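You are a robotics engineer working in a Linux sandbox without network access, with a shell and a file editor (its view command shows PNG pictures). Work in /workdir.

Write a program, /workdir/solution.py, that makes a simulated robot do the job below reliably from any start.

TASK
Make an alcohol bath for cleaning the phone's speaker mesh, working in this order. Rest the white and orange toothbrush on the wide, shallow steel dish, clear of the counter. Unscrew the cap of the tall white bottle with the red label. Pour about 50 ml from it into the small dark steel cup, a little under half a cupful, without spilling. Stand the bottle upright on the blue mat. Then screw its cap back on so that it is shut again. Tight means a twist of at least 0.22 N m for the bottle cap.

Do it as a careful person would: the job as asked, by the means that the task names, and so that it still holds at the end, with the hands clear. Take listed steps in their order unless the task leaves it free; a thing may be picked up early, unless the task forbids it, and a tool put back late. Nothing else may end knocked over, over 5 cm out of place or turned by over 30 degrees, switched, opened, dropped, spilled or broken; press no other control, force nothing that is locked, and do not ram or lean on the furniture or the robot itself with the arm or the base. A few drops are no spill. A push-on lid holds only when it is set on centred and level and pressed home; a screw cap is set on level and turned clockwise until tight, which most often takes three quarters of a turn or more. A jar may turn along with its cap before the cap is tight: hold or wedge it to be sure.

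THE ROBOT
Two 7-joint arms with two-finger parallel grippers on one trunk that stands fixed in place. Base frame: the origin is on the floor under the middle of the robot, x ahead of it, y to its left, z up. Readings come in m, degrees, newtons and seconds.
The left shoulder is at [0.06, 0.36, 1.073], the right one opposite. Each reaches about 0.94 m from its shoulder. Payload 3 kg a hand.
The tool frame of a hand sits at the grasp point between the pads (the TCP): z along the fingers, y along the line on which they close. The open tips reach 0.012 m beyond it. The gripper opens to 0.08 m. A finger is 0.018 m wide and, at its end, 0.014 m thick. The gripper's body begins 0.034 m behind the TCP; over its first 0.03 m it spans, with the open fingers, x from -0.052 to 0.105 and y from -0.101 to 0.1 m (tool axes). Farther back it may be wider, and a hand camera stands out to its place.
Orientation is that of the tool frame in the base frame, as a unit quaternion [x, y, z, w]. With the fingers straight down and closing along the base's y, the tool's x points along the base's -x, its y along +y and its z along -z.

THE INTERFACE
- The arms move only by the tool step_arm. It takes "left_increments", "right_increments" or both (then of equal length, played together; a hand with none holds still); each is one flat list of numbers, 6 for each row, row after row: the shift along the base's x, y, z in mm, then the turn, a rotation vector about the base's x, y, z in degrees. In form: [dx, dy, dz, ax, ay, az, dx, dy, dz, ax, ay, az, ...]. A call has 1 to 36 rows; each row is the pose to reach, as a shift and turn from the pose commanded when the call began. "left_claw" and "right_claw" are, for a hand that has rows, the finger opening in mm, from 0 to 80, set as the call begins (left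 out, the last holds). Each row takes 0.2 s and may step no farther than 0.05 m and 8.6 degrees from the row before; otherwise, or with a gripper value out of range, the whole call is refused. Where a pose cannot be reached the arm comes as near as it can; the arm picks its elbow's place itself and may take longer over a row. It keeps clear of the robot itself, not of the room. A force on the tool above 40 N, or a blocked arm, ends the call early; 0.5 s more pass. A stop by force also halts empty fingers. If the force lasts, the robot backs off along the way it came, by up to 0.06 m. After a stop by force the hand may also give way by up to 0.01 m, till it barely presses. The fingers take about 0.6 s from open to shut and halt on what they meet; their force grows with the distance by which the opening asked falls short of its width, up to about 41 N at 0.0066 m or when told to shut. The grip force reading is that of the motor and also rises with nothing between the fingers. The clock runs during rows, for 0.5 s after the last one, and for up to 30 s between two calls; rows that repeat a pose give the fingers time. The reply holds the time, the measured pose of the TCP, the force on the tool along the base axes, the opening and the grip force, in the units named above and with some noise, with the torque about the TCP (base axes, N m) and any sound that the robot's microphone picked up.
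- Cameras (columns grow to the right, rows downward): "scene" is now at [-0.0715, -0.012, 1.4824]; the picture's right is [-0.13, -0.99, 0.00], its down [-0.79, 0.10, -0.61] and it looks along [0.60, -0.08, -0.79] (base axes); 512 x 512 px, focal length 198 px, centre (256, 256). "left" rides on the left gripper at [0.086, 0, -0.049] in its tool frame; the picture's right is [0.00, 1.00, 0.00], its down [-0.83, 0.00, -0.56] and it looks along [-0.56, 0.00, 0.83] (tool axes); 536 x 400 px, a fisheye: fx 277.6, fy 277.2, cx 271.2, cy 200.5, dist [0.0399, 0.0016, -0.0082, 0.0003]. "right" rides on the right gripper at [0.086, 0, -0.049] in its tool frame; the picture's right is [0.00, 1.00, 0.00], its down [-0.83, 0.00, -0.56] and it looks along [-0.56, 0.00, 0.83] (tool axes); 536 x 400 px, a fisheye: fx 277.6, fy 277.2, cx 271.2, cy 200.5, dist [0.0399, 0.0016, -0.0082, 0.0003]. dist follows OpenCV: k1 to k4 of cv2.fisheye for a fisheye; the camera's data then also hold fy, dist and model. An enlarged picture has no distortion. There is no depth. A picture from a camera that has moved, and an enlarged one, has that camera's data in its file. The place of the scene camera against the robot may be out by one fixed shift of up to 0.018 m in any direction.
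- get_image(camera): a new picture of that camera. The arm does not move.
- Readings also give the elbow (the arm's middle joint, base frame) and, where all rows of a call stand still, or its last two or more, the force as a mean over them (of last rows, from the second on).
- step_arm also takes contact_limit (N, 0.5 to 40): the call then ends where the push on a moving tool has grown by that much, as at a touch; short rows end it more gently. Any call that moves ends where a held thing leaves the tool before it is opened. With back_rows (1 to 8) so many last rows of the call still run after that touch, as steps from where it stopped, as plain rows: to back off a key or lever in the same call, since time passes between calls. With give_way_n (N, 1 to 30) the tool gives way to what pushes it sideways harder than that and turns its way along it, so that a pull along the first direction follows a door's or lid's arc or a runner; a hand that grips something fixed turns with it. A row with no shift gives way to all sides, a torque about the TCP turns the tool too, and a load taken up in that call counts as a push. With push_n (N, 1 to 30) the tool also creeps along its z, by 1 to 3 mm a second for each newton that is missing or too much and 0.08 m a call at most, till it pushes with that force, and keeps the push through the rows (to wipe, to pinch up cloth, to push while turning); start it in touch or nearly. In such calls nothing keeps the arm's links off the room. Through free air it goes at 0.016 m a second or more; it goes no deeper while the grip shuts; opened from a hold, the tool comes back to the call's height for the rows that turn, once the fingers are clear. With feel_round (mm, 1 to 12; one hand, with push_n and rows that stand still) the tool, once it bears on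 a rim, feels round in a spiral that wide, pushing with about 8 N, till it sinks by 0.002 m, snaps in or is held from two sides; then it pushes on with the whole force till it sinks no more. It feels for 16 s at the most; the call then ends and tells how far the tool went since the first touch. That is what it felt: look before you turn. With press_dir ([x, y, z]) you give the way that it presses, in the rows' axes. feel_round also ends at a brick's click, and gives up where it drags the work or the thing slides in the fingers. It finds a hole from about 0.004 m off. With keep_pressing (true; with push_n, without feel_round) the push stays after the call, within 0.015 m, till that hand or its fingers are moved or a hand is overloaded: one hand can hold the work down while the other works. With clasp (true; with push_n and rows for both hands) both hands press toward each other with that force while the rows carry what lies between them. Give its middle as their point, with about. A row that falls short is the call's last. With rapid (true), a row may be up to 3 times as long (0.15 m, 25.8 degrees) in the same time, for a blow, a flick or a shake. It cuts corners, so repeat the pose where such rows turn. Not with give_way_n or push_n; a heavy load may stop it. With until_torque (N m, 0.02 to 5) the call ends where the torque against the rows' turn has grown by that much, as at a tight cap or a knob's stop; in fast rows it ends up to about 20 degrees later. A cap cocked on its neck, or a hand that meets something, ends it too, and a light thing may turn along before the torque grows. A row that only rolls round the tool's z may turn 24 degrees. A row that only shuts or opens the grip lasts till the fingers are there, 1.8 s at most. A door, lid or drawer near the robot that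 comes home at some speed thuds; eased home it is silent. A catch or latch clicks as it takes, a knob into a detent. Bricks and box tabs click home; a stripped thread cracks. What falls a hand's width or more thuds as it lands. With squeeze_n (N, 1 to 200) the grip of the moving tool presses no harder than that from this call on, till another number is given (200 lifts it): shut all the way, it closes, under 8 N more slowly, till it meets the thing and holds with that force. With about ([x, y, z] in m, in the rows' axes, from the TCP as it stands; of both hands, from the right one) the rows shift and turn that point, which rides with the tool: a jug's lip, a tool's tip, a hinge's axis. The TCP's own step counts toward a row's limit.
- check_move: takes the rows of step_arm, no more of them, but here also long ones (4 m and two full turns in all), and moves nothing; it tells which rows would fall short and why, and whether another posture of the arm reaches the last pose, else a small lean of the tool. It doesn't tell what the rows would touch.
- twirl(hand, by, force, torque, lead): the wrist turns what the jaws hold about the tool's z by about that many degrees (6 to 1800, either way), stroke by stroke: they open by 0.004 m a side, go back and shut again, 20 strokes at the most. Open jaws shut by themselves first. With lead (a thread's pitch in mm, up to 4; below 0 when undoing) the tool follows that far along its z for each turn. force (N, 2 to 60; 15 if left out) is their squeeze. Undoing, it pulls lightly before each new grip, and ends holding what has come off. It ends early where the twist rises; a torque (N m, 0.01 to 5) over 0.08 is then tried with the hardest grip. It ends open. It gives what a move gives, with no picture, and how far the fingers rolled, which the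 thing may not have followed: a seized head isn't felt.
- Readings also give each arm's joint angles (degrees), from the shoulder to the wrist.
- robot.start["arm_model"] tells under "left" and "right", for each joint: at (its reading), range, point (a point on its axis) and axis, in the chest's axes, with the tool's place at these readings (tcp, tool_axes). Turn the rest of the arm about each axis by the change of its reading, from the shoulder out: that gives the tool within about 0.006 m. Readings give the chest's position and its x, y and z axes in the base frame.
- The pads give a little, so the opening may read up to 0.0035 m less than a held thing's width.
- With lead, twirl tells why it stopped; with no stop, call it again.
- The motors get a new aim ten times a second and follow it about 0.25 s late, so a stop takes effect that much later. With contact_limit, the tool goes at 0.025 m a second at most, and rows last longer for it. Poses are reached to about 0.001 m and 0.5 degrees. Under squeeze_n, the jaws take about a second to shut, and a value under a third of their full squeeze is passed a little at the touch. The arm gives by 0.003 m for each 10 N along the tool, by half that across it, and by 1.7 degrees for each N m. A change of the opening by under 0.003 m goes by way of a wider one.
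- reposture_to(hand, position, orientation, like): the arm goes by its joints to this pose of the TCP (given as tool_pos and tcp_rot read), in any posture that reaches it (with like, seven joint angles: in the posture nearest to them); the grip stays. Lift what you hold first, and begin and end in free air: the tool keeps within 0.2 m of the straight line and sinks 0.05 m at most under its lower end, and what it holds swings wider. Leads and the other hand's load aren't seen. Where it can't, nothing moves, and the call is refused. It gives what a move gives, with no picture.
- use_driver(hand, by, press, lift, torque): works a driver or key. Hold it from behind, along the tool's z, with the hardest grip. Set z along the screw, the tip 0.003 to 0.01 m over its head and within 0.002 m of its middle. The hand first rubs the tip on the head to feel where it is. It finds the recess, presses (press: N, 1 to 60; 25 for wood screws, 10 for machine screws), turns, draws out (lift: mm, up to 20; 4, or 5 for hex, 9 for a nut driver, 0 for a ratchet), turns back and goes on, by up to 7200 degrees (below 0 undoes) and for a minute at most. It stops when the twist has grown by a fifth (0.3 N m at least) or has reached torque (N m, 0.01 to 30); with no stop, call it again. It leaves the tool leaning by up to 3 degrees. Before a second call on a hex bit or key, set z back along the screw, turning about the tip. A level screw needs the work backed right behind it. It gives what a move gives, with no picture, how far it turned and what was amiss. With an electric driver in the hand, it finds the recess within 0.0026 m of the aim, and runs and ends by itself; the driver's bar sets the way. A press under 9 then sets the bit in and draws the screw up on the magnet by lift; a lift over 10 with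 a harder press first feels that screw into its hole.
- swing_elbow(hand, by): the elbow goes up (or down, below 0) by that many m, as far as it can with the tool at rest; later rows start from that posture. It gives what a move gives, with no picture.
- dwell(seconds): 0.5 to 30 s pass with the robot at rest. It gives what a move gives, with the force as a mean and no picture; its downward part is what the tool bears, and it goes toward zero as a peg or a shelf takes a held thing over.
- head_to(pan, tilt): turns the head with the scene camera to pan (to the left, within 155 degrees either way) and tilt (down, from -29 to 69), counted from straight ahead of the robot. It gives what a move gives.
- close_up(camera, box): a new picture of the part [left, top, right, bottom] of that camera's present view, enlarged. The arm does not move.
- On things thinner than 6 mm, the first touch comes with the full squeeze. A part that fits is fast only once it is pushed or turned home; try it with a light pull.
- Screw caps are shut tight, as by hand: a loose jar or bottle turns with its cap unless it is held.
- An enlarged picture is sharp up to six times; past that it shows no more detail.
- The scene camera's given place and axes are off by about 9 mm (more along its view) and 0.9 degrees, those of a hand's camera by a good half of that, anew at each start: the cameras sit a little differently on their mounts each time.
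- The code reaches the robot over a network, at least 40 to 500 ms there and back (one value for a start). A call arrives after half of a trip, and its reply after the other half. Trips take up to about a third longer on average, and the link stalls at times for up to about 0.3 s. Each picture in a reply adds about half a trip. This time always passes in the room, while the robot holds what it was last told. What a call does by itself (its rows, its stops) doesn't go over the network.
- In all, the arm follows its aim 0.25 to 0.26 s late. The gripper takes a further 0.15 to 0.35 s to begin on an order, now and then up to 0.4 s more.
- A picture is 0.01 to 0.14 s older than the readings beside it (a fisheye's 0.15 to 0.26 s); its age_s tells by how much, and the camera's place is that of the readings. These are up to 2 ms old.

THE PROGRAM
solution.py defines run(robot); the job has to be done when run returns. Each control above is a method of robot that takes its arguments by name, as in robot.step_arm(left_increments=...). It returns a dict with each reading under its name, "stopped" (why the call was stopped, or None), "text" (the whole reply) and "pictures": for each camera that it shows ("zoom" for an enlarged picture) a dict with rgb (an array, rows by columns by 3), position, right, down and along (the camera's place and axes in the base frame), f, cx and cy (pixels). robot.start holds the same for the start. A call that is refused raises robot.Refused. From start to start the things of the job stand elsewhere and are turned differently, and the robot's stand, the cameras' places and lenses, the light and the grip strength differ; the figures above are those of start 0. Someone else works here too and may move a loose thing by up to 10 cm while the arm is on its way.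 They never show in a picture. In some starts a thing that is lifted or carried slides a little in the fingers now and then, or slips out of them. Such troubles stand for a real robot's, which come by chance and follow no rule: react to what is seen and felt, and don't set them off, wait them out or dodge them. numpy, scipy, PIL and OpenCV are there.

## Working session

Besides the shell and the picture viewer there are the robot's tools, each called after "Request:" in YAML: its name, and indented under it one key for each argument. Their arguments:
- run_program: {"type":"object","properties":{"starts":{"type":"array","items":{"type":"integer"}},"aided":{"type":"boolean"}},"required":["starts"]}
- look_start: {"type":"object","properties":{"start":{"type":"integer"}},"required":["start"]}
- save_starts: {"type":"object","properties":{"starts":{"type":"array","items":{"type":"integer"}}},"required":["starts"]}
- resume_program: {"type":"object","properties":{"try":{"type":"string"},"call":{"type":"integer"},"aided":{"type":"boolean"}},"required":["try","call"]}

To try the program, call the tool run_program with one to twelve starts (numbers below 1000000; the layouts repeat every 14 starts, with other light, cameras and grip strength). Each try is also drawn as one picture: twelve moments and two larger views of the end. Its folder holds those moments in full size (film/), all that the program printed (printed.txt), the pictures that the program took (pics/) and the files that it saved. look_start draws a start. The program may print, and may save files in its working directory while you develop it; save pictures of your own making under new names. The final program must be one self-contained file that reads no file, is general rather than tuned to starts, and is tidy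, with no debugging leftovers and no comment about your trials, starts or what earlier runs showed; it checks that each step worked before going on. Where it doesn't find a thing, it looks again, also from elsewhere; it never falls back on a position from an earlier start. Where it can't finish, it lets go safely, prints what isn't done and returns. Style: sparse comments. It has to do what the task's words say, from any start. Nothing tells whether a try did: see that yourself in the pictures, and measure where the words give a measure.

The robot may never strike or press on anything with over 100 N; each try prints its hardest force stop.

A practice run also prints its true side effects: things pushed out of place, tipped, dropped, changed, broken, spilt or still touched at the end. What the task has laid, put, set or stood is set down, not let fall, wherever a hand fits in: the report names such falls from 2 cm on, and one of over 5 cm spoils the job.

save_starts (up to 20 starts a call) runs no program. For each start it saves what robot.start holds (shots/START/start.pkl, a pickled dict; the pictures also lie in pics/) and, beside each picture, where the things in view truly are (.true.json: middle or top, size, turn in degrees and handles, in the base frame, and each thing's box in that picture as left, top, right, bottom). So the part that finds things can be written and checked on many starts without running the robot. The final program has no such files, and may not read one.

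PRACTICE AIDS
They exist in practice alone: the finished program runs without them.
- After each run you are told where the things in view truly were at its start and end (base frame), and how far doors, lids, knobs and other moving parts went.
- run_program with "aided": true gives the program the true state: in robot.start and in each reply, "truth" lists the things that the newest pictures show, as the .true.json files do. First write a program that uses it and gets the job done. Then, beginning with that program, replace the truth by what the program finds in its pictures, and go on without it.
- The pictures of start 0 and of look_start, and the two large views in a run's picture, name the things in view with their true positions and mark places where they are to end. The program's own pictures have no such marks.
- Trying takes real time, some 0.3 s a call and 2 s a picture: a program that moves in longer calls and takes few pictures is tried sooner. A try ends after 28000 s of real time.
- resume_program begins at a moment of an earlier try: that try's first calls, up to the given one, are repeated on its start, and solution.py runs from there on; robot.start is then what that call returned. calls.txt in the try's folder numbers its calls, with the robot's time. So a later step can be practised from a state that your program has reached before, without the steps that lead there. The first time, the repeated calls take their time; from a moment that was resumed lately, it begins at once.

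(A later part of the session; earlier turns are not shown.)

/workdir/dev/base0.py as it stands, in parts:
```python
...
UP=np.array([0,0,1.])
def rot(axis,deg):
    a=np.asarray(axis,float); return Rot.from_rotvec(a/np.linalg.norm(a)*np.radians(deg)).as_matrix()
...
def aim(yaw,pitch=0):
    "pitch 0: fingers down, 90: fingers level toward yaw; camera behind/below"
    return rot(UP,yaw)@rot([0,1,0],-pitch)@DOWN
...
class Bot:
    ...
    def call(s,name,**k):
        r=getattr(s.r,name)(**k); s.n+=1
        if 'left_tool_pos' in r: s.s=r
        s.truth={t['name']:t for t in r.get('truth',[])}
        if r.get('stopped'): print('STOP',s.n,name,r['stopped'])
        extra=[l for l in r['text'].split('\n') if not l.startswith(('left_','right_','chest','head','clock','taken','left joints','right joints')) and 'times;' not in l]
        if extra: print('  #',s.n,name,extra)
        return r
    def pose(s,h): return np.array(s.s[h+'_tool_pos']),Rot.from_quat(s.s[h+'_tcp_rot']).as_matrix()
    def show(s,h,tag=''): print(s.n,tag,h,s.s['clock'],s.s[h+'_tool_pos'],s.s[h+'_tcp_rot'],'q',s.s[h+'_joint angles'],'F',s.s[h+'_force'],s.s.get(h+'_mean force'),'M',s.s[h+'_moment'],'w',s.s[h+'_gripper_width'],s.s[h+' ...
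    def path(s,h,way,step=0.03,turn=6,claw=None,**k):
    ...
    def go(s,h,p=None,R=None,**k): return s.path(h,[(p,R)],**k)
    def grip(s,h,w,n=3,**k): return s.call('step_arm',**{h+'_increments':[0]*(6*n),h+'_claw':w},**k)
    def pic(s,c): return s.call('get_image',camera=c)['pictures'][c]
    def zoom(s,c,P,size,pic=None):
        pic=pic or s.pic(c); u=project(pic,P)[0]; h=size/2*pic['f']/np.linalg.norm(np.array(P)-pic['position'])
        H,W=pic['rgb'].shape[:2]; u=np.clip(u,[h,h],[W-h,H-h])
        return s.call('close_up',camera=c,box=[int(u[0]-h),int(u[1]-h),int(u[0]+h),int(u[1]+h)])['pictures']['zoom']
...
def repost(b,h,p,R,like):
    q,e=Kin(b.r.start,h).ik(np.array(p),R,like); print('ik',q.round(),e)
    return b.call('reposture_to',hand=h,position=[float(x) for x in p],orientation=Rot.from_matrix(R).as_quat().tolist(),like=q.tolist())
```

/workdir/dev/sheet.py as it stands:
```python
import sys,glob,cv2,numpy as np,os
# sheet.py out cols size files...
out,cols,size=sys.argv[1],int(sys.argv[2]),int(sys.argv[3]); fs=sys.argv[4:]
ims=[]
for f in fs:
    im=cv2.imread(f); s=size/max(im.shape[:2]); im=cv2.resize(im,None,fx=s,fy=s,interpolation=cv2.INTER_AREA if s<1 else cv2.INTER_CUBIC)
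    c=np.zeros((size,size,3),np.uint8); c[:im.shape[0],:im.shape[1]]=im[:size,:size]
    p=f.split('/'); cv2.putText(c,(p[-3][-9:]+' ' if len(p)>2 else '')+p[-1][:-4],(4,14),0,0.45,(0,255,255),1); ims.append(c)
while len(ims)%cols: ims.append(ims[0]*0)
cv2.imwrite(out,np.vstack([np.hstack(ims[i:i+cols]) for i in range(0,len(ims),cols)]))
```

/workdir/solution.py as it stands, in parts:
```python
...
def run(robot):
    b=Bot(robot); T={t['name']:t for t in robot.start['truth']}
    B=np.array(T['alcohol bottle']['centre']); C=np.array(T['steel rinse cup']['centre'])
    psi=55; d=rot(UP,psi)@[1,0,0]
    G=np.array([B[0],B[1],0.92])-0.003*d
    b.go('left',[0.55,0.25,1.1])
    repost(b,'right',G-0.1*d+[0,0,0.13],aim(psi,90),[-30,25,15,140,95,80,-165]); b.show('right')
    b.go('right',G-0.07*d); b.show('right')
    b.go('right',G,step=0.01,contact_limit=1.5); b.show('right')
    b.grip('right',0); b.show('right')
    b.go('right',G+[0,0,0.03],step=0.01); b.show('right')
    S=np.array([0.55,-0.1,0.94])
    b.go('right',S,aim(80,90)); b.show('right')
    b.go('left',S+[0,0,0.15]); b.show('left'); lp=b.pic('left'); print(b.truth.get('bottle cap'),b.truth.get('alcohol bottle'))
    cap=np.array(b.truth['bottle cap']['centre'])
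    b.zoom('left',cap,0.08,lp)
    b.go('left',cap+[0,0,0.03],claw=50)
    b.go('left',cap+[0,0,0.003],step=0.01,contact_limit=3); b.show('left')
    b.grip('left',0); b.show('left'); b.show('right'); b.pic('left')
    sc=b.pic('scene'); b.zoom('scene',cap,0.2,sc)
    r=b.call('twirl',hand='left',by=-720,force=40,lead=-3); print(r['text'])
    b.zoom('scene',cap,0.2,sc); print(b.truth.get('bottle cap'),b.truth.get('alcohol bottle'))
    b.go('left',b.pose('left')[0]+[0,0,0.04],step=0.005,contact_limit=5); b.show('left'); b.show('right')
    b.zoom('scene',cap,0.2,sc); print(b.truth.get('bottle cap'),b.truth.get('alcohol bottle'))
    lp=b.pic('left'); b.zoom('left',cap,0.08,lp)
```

View /workdir/v/a.png

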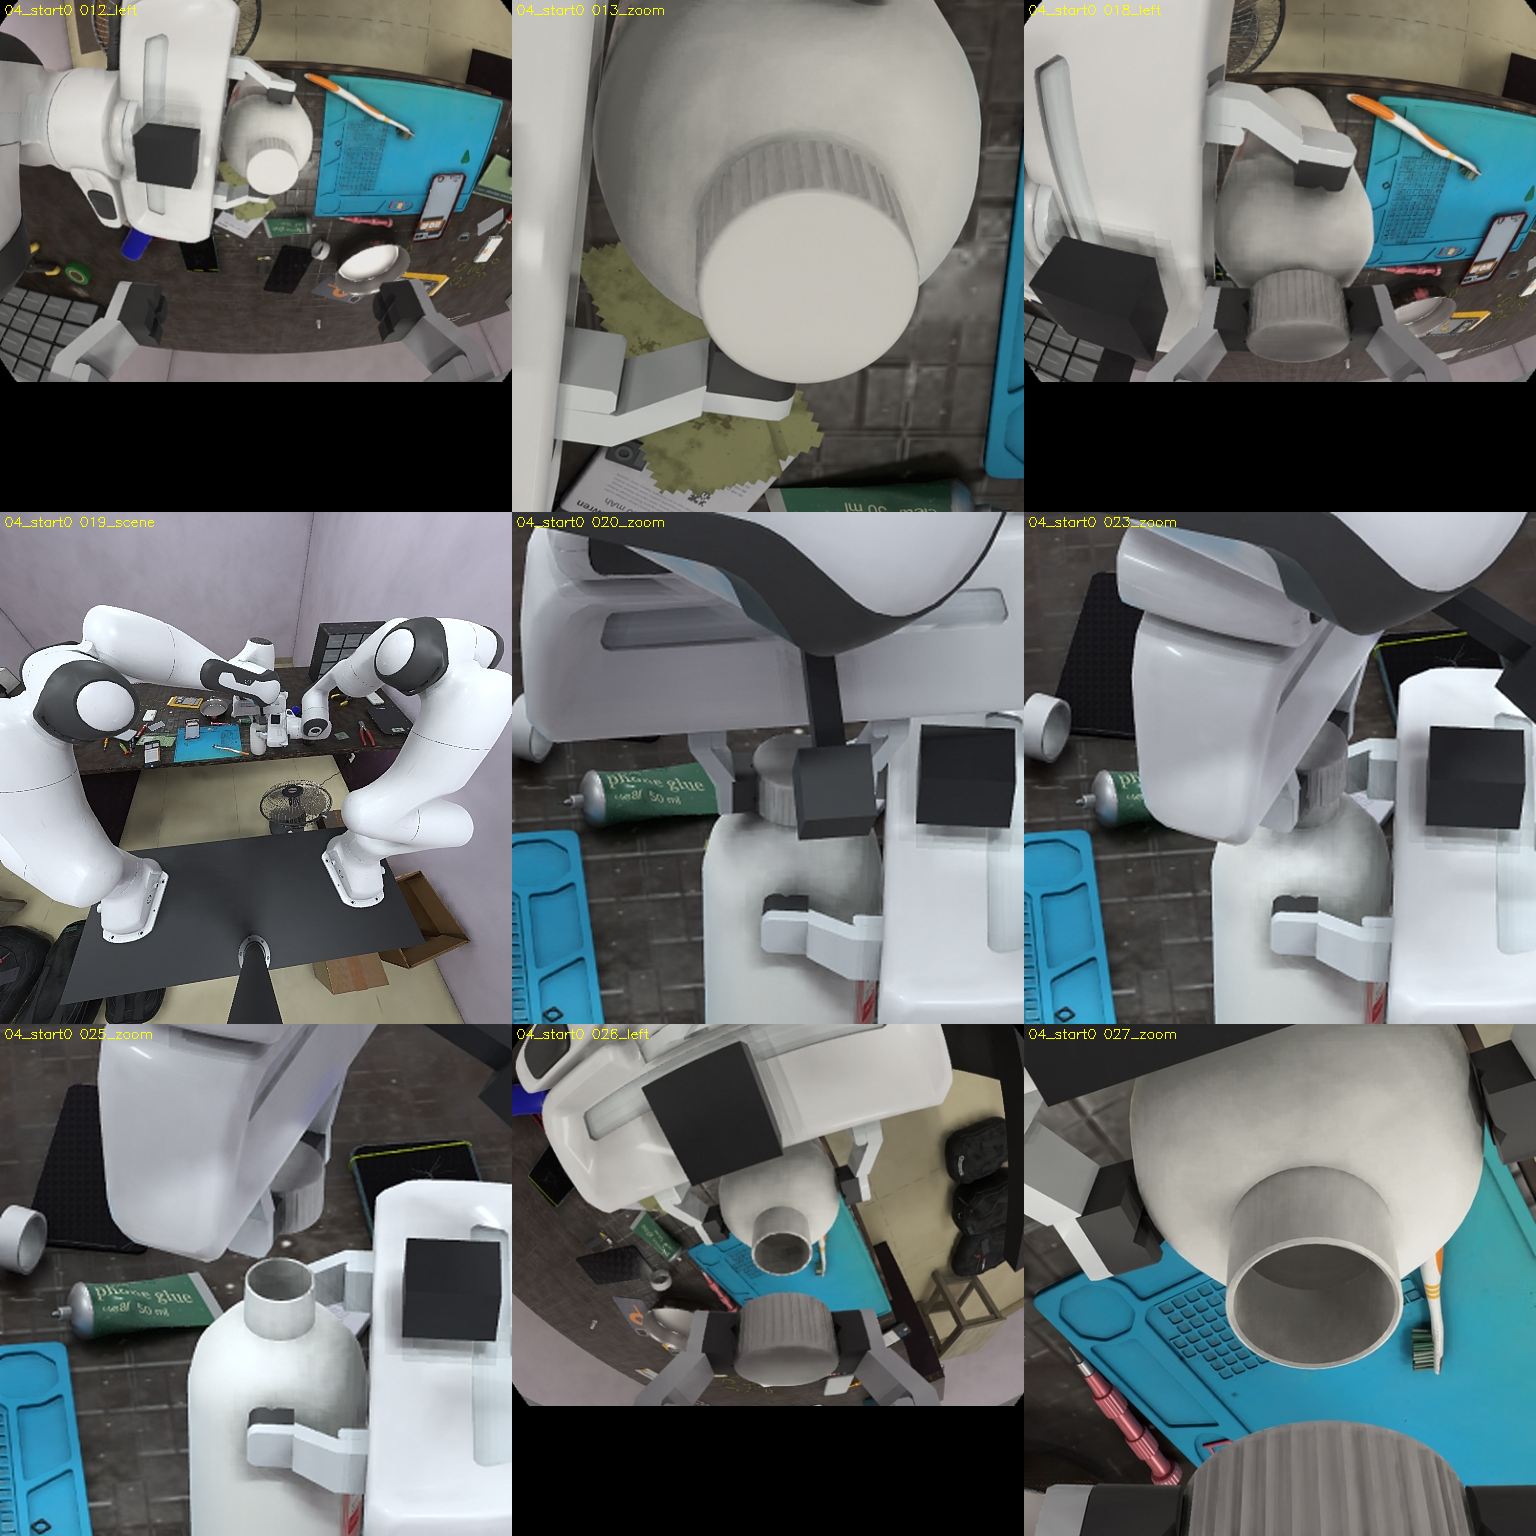

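```bash
cd /workdir; cat >> dev/base0.py <<'E'
def look_pose(cam_pos,target,hint):
    "tool pose whose camera sits at cam_pos with target a bit above the picture's middle"
    a=np.array(target)-cam_pos; a/=np.linalg.norm(a)
    y=np.cross(a,hint); y/=np.linalg.norm(y); x=np.cross(y,a)
    R=np.c_[x,y,a]@rot([0,1,0],20)
    return cam_pos-R@[0.086,0,-0.049],R
E
cat > dev/exp3.py <<'E'
def run(robot):
    b=Bot(robot); T={t['name']:t for t in robot.start['truth']}
    B=np.array(T['alcohol bottle']['centre']); C=np.array(T['steel rinse cup']['centre'])
    psi=55; d=rot(UP,psi)@[1,0,0]
    G=np.array([B[0],B[1],0.92])-0.002*d
    b.go('left',[0.55,0.25,1.1])
    repost(b,'right',G-0.1*d+[0,0,0.13],aim(psi,90),[-30,25,15,140,95,80,-165]); b.show('right')
    b.go('right',G-0.07*d); b.show('right')
    b.go('right',G,step=0.01,contact_limit=1.5); b.show('right')
    b.grip('right',0); b.show('right')
    S=G
    b.go('left',S+[0,0,0.15]); b.show('left'); lp=b.pic('left'); print(b.truth.get('bottle cap'),b.truth.get('alcohol bottle'))
    cap=np.array(b.truth['bottle cap']['centre'])
    b.go('left',cap+[0,0,0.03],claw=50)
    b.go('left',cap+[0,0,0.003],step=0.01,contact_limit=3); b.show('left')
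    r=b.call('twirl',hand='left',by=-720,force=40,lead=-3); b.show('left'); b.show('right')
    b.go('left',b.pose('left')[0]+[0,0,0.06],step=0.01); b.show('left'); b.show('right')
    p,R=look_pose(np.array([C[0],C[1]+0.27,1.12]),C,np.array([0,1.,-1])); print(p,R.round(2))
    b.path('left',[([0.55,0.0,1.12],None),(p,R)]); b.show('left')
    b.go('right',G+[0,0,0.03],step=0.01); b.show('right')
    b.call('dwell',seconds=20); b.show('right')
    lp=b.pic('left'); print(b.truth.get('bottle cap'),b.truth.get('alcohol bottle'),b.truth.get('steel rinse cup'))
    psi=85; d=rot(UP,psi)@[1,0,0]; m=np.cross(d,UP)
    def at(th,lip):
        R=rot(d,th)@aim(psi,90); a=-R[:,0]; low=rot(d,th)@m
        return lip-0.066*a-0.014*low-0.002*d,R
    L=np.array([C[0],C[1],0.915])-0.012*m
    b.path('right',[(G+[0,0,0.08],None),at(0,L+[0,0,0.14]-0.06*m)]); b.show('right')
    b.path('right',[at(20,L+[0,0,0.11]-0.04*m),at(40,L+[0,0,0.08]-0.02*m),at(60,L+[0,0,0.035])],turn=3); b.show('right')
    lp=b.pic('left'); print(b.truth.get('alcohol bottle'))
    b.zoom('left',C+[0,0,0.05],0.2,lp); b.pic('scene')
    for th in range(66,92,3):
        b.go('right',*at(th,L+[0,0,max(0,(80-th)*0.0017)]),turn=1); b.show('right',th)
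        b.zoom('left',C+[0,0,0.05],0.16,lp)
        b.call('dwell',seconds=10); b.show('right',th)
        b.zoom('left',C+[0,0,0.05],0.16,lp); print(b.truth.get('alcohol bottle'),b.truth.get('steel rinse cup'))
E
cat dev/base0.py dev/exp3.py > solution.py
```

```text
(no output)
```

Request:
run_program:
  starts: [0]
  aided: true

```text
start 0: the program ran to its end; ended at 224 s after 56 calls; force stops 0; side effects: alcohol bottle tipped; alcohol bottle is still touched; alcohol bottle/cap is still touched; picture: runs/005_start0/film.png
truly, at the start (base frame, m): toothbrush middle [0.556, 0.033, 0.809], turned -113.0 degrees; steel parts dish middle [0.85, 0.11, 0.821], turned -90.0 degrees; alcohol bottle middle [0.545, -0.196, 0.893], turned -27.0 degrees; steel rinse cup middle [0.573, -0.346, 0.826], turned -151.0 degrees; silicone repair mat middle [0.628, 0.137, 0.802], turned -90.0 degrees; bottle cap middle [0.545, -0.196, 0.98], turned -27.0 degrees; sim tray middle [0.721, 0.136, 0.803], turned -100.0 degrees; pink swivel cap middle [0.755, 0.123, 0.808], turned to -0.0 degrees (shut 0.0, open 360.0); phone back cover middle [0.73, 0.223, 0.808], turned 94.0 degrees; pry pick middle [0.621, 0.243, 0.802], turned -80.0 degrees; pink screwdriver middle [0.748, 0.068, 0.806], turned 83.0 degrees; tape roll middle [0.808, 0.004, 0.816], turned -31.0 degrees; black wrapper middle [0.687, -0.199, 0.8]; glue tube middle [0.758, -0.049, 0.809], turned -165.0 degrees; microfibre cloth middle [0.687, -0.125, 0.805]; used display pouch middle [0.668, 0.387, 0.806], turned 169.0 degrees
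truly, at the end (base frame, m): toothbrush middle [0.556, 0.033, 0.809], turned -113.0 degrees; steel parts dish middle [0.85, 0.11, 0.821], turned -90.0 degrees; alcohol bottle middle [0.469, -0.336, 0.928], turned 84.0 degrees; steel rinse cup middle [0.573, -0.346, 0.826], turned -151.0 degrees; silicone repair mat middle [0.628, 0.137, 0.802], turned -90.0 degrees; bottle cap middle [0.574, -0.176, 1.104], turned -117.0 degrees; main board middle [0.6, -0.53, 0.801], turned -78.0 degrees; red lead middle [0.726, -0.298, 0.805]; black wrapper middle [0.687, -0.199, 0.8]; lead connector middle [0.754, -0.264, 0.802], turned -100.0 degrees; battery pack middle [0.775, -0.326, 0.815], turned -37.0 degrees; microfibre cloth middle [0.687, -0.125, 0.805]; short lead middle [0.782, -0.283, 0.803]; camera module middle [0.725, -0.149, 0.806], turned -115.0 degrees; old battery middle [0.74, -0.132, 0.802], turned -124.0 degrees; plastic scrap middle [0.775, -0.178, 0.8], turned -125.0 degrees
truly, parts that move: pink swivel cap turns from 0 (shut) to 360 (open) degrees: -0 at the start, -0 to -0 on the way, -0 at the end; green swivel cap turns from 0 (shut) to 360 (open) degrees: 0 at the start, 0 to 0 on the way, 0 at the end; red swivel cap turns from 0 (shut) to 360 (open) degrees: 0.1 at the start, 0.1 to 0.1 on the way, 0.1 at the end
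83.5 [0.493, -0.3409, 0.9193] [-0.024, 0.707, 0.702, 0.087] q [-28.2, 24.4, 2.6, 133.8, 70.3, 96.7, -78.1] F [-0.4, 0.3, -2.0] [-0.07, -0.03, -2.34] M [-0.05, -0.1, -0.01] w 0.0713 38.7
{'name': 'alcohol bottle', 'centre': [0.466, -0.336, 0.915], 'size': [0.073, 0.072, 0.186], 'yaw': 44.0, 'tilt': 81, 'foot_top_z': [0.858, 0.972]} {'name': 'steel rinse cup', 'centre': [0.573, -0.346, 0.826], 'size': [0.064, 0.062, 0.052], 'yaw': -151.0, 'tilt': 0, 'foot_top_z': [0.8, 0.852]}
45 84 right 185.6 [0.494, -0.3412, 0.9211] [-0.006, 0.706, 0.704, 0.069] q [-28.1, 24.2, 2.5, 133.6, 70.3, 96.9, -74.9] F [-0.3, -0.1, -2.3] None M [-0.01, -0.1, 0.03] w 0.0713 38.2
47 84 right 196.9 [0.494, -0.3412, 0.9211] [-0.006, 0.706, 0.704, 0.069] q [-28.1, 24.2, 2.5, 133.6, 70.3, 96.9, -74.9] F [0.2, -1.0, -2.8] [-0.03, -0.04, -2.44] M [-0.03, -0.13, 0.0] w 0.0713 38.6
{'name': 'alcohol bottle', 'centre': [0.467, -0.337, 0.918], 'size': [0.073, 0.072, 0.186], 'yaw': 55.0, 'tilt': 84, 'foot_top_z': [0.866, 0.97]} {'name': 'steel rinse cup', 'centre': [0.573, -0.346, 0.826], 'size': [0.064, 0.062, 0.052], 'yaw': -151.0, 'tilt': 0, 'foot_top_z': [0.8, 0.852]}
49 87 right 199.0 [0.4943, -0.3416, 0.9266] [0.01, 0.706, 0.707, 0.047] q [-28.0, 23.6, 2.4, 133.6, 70.0, 97.4, -71.3] F [-0.4, 0.4, -2.6] None M [-0.04, -0.07, -0.02] w 0.0713 38.0
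51 87 right 210.2 [0.4943, -0.3417, 0.9265] [0.01, 0.706, 0.707, 0.047] q [-28.0, 23.6, 2.4, 133.6, 70.0, 97.4, -71.3] F [0.5, 1.0, -2.4] [0.05, 0.01, -2.38] M [-0.03, -0.11, 0.01] w 0.0713 38.4
{'name': 'alcohol bottle', 'centre': [0.467, -0.337, 0.925], 'size': [0.073, 0.072, 0.186], 'yaw': 69.0, 'tilt': 87, 'foot_top_z': [0.877, 0.973]} {'name': 'steel rinse cup', 'centre': [0.573, -0.346, 0.826], 'size': [0.064, 0.062, 0.052], 'yaw': -151.0, 'tilt': 0, 'foot_top_z': [0.8, 0.852]}
53 90 right 212.4 [0.496, -0.3402, 0.9283] [0.031, 0.708, 0.705, 0.031] q [-27.7, 23.0, 2.3, 133.9, 70.6, 96.9, -68.0] F [0.1, -0.4, -2.5] None M [-0.01, -0.09, 0.02] w 0.0713 38.6
55 90 right 223.7 [0.4959, -0.3402, 0.9283] [0.031, 0.708, 0.705, 0.031] q [-27.7, 23.0, 2.3, 133.9, 70.6, 96.9, -68.0] F [-0.5, -0.3, -2.0] [-0.04, -0.05, -2.01] M [-0.04, -0.05, -0.03] w 0.0712 38.6
{'name': 'alcohol bottle', 'centre': [0.469, -0.336, 0.928], 'size': [0.073, 0.072, 0.186], 'yaw': 84.0, 'tilt': 90, 'foot_top_z': [0.886, 0.971]} {'name': 'steel rinse cup', 'centre': [0.573, -0.346, 0.826], 'size': [0.064, 0.062, 0.052], 'yaw': -151.0, 'tilt': 0, 'foot_top_z': [0.8, 0.852]}
```

```bash
cd /workdir; grep -v "^{" runs/005_start0/printed.txt | awk 'NR>4' | sed -e 's/ q \[[^]]*\]//' | cut -c1-200 | grep -v " None M" ; ls runs/005_start0/pics/*.png | wc -l; python3 dev/sheet.py v/a.png 3 512 $(ls runs/005_start0/pics/*.png | tail -n +6 | head -3)  $(ls runs/005_start0/pics/*.png | tail -n 6)
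```

```text
5  right 14.0 [0.5433, -0.1975, 0.9201] [-0.327, 0.626, 0.329, 0.627] F [0.0, -0.3, -0.3] [0.15, -0.58, 0.18] M [0.06, 0.0, 0.0] w 0.0718 41.4
STOP 10 twirl it has come off its thread and is still held
  # 10 twirl ['fingers rolled: -411.0', 'strokes: 4', 'stopped: it has come off its thread and is still held']
[ 0.573      -0.17421873  1.10774927] [[ 0.    1.    0.  ]
 [ 0.92  0.   -0.38]
 [-0.38  0.   -0.92]]
14  right 94.2 [0.5441, -0.1986, 0.9498] [-0.327, 0.626, 0.328, 0.627] F [-0.3, -0.6, -2.1] [0.04, -0.04, -2.47] M [0.01, 0.02, 0.0] w 0.0718 40.2
23 66 right 116.9 [0.4958, -0.3413, 0.9245] [-0.118, 0.698, 0.685, 0.174] F [0.1, 1.0, -2.1] [0.01, 0.07, -2.44] M [0.01, -0.13, 0.0] w 0.0713 38.5
27 69 right 130.1 [0.4942, -0.341, 0.9234] [-0.098, 0.7, 0.689, 0.161] F [0.2, -0.8, -2.4] [0.04, 0.11, -2.39] M [-0.04, -0.13, 0.02] w 0.0713 38.5
31 72 right 143.4 [0.493, -0.3411, 0.9217] [-0.082, 0.702, 0.694, 0.14] F [-0.4, -0.3, -2.8] [0.04, 0.03, -2.42] M [-0.02, -0.1, 0.0] w 0.0713 38.1
35 75 right 156.9 [0.4944, -0.341, 0.9197] [-0.061, 0.706, 0.695, 0.122] F [0.0, 0.1, -1.7] [0.04, 0.0, -2.45] M [-0.04, -0.19, 0.03] w 0.0713 38.1
39 78 right 170.0 [0.4945, -0.3408, 0.9182] [-0.043, 0.706, 0.699, 0.105] F [-0.2, 0.2, -1.6] [0.08, 0.02, -2.42] M [0.01, -0.15, -0.02] w 0.0713 39.0
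43 81 right 183.5 [0.493, -0.3409, 0.9193] [-0.024, 0.707, 0.702, 0.087] F [-0.4, 0.3, -2.0] [-0.07, -0.03, -2.34] M [-0.05, -0.1, -0.01] w 0.0713 38.7
47 84 right 196.9 [0.494, -0.3412, 0.9211] [-0.006, 0.706, 0.704, 0.069] F [0.2, -1.0, -2.8] [-0.03, -0.04, -2.44] M [-0.03, -0.13, 0.0] w 0.0713 38.6
51 87 right 210.2 [0.4943, -0.3417, 0.9265] [0.01, 0.706, 0.707, 0.047] F [0.5, 1.0, -2.4] [0.05, 0.01, -2.38] M [-0.03, -0.11, 0.01] w 0.0713 38.4
55 90 right 223.7 [0.4959, -0.3402, 0.9283] [0.031, 0.708, 0.705, 0.031] F [-0.5, -0.3, -2.0] [-0.04, -0.05, -2.01] M [-0.04, -0.05, -0.03] w 0.0712 38.6
26
```

View /workdir/v/a.png

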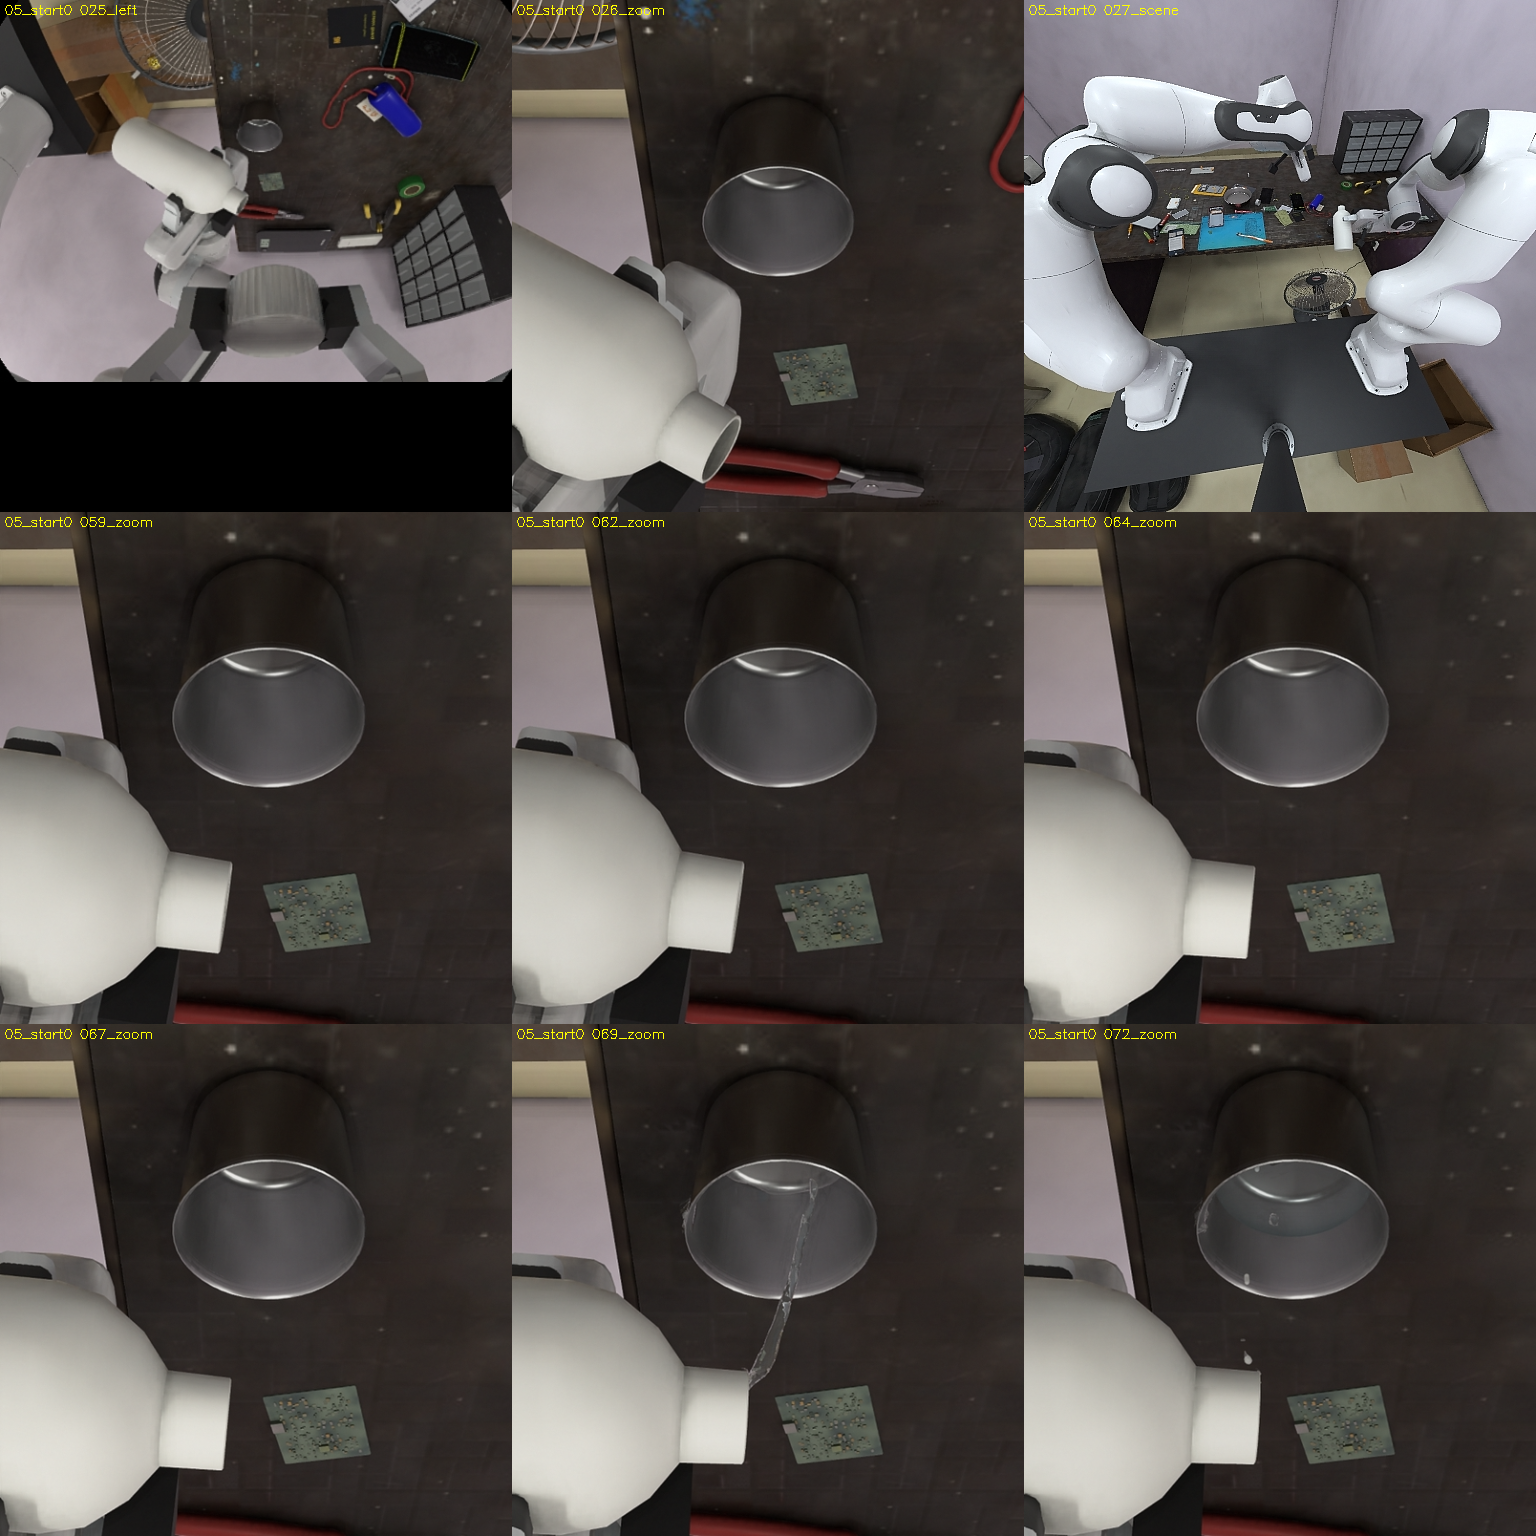

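```bash
cd /workdir; python3 -c "
import cv2,numpy as np
a,b,c=[cv2.imread(f'runs/005_start0/pics/0{i}_zoom.png')[::-1,::-1][90:430,150:400] for i in (67,69,72)]
d=np.clip(128+4*(c.astype(int)-a),0,255).astype(np.uint8)
g=lambda x:np.clip(x*1.8,0,255).astype(np.uint8)
cv2.imwrite('v/a.png',cv2.resize(np.hstack([g(b),g(c),d]),None,fx=2.2,fy=2.2,interpolation=cv2.INTER_CUBIC))"; tail -8 runs/005_start0/calls.txt
```

```text
49 199.0 s step_arm
50 199.3 s close_up
51 210.2 s dwell
52 210.6 s close_up
53 212.4 s step_arm
54 212.7 s close_up
55 223.7 s dwell
56 224.0 s close_up
```

View /workdir/v/a.png

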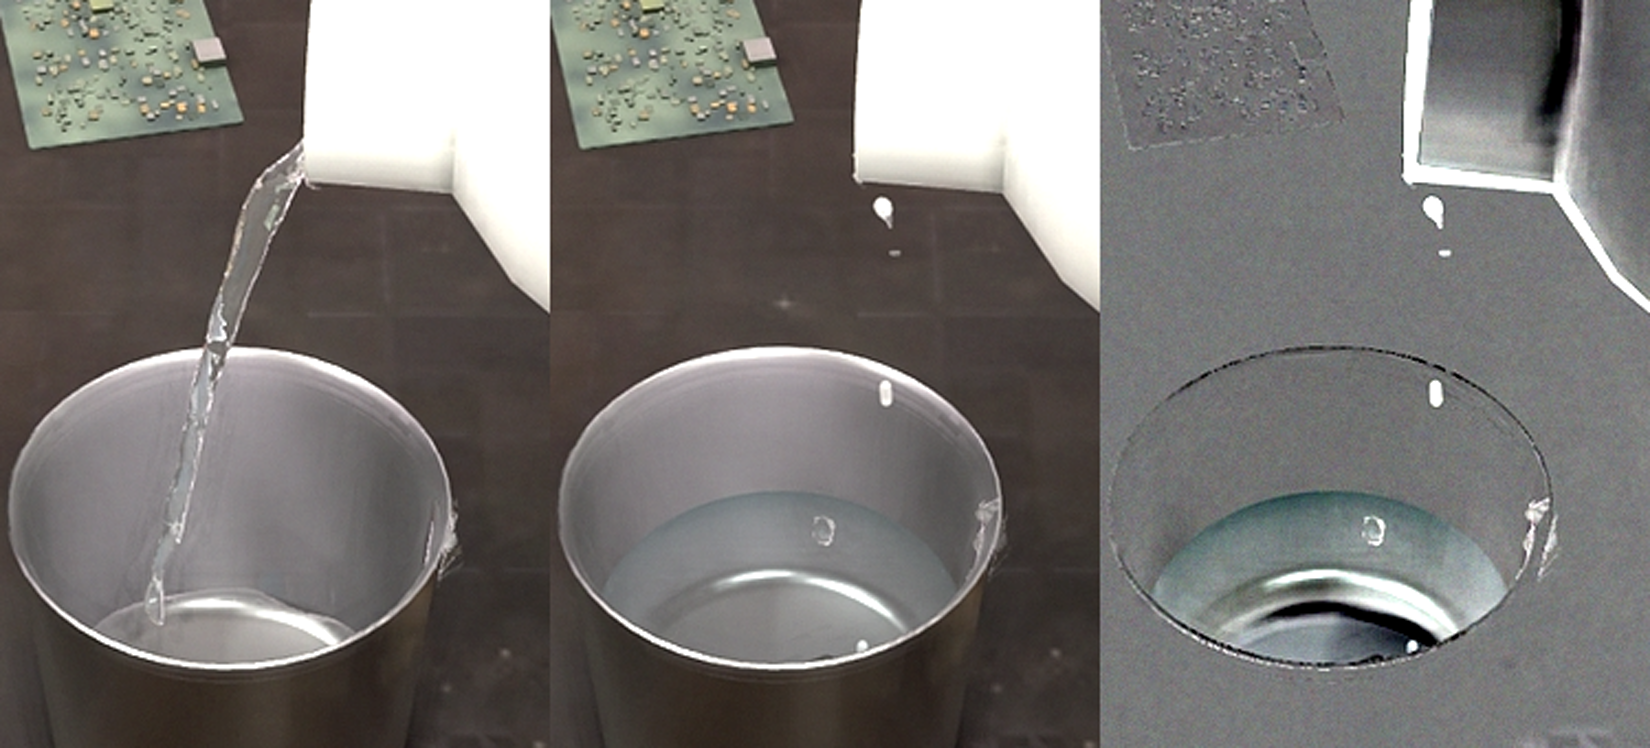

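```bash
cd /workdir
cat > dev/exp4.py <<'E'
CAM=np.array([0.086,0,-0.049]); LOOK=np.array([-0.56,0,0.83])
def view(target,yaw,pitch,dist):
    R=aim(yaw,pitch); return np.array(target)-R@(CAM+dist*LOOK),R
def both(b,L,Rr):
    n=1; D={}
    for h,(q,Q) in (('left',L),('right',Rr)):
        p,R=b.pose(h); v=Rot.from_matrix(Q@R.T).as_rotvec(degrees=True); D[h]=np.r_[(q-p)*1000,v]
        n=max(n,int(np.linalg.norm(q-p)/0.04)+1,int(np.linalg.norm(v)/8)+1)
    f=np.r_[np.arange(1,n+1)/n,1,1]
    b.call('step_arm',**{h+'_increments':np.outer(f,d).ravel().round(3).tolist() for h,d in D.items()})
    for h,(q,Q) in (('left',L),('right',Rr)): print(h,(b.pose(h)[0]-q).round(3),b.s[h+'_joint angles'])
def run(robot):
    b=Bot(robot)
    for (yaw,pitch,dist) in [(-45,-5,0.42),(0,-30,0.40),(55,-5,0.42),(0,5,0.44)]:
        both(b,view([0.64,0.12,0.8],yaw,pitch,dist),view([0.6,-0.33,0.8],yaw,pitch,dist))
        b.pic('left'); b.pic('right')
E
cat dev/base0.py dev/exp4.py > solution.py
```

```text
(no output)
```

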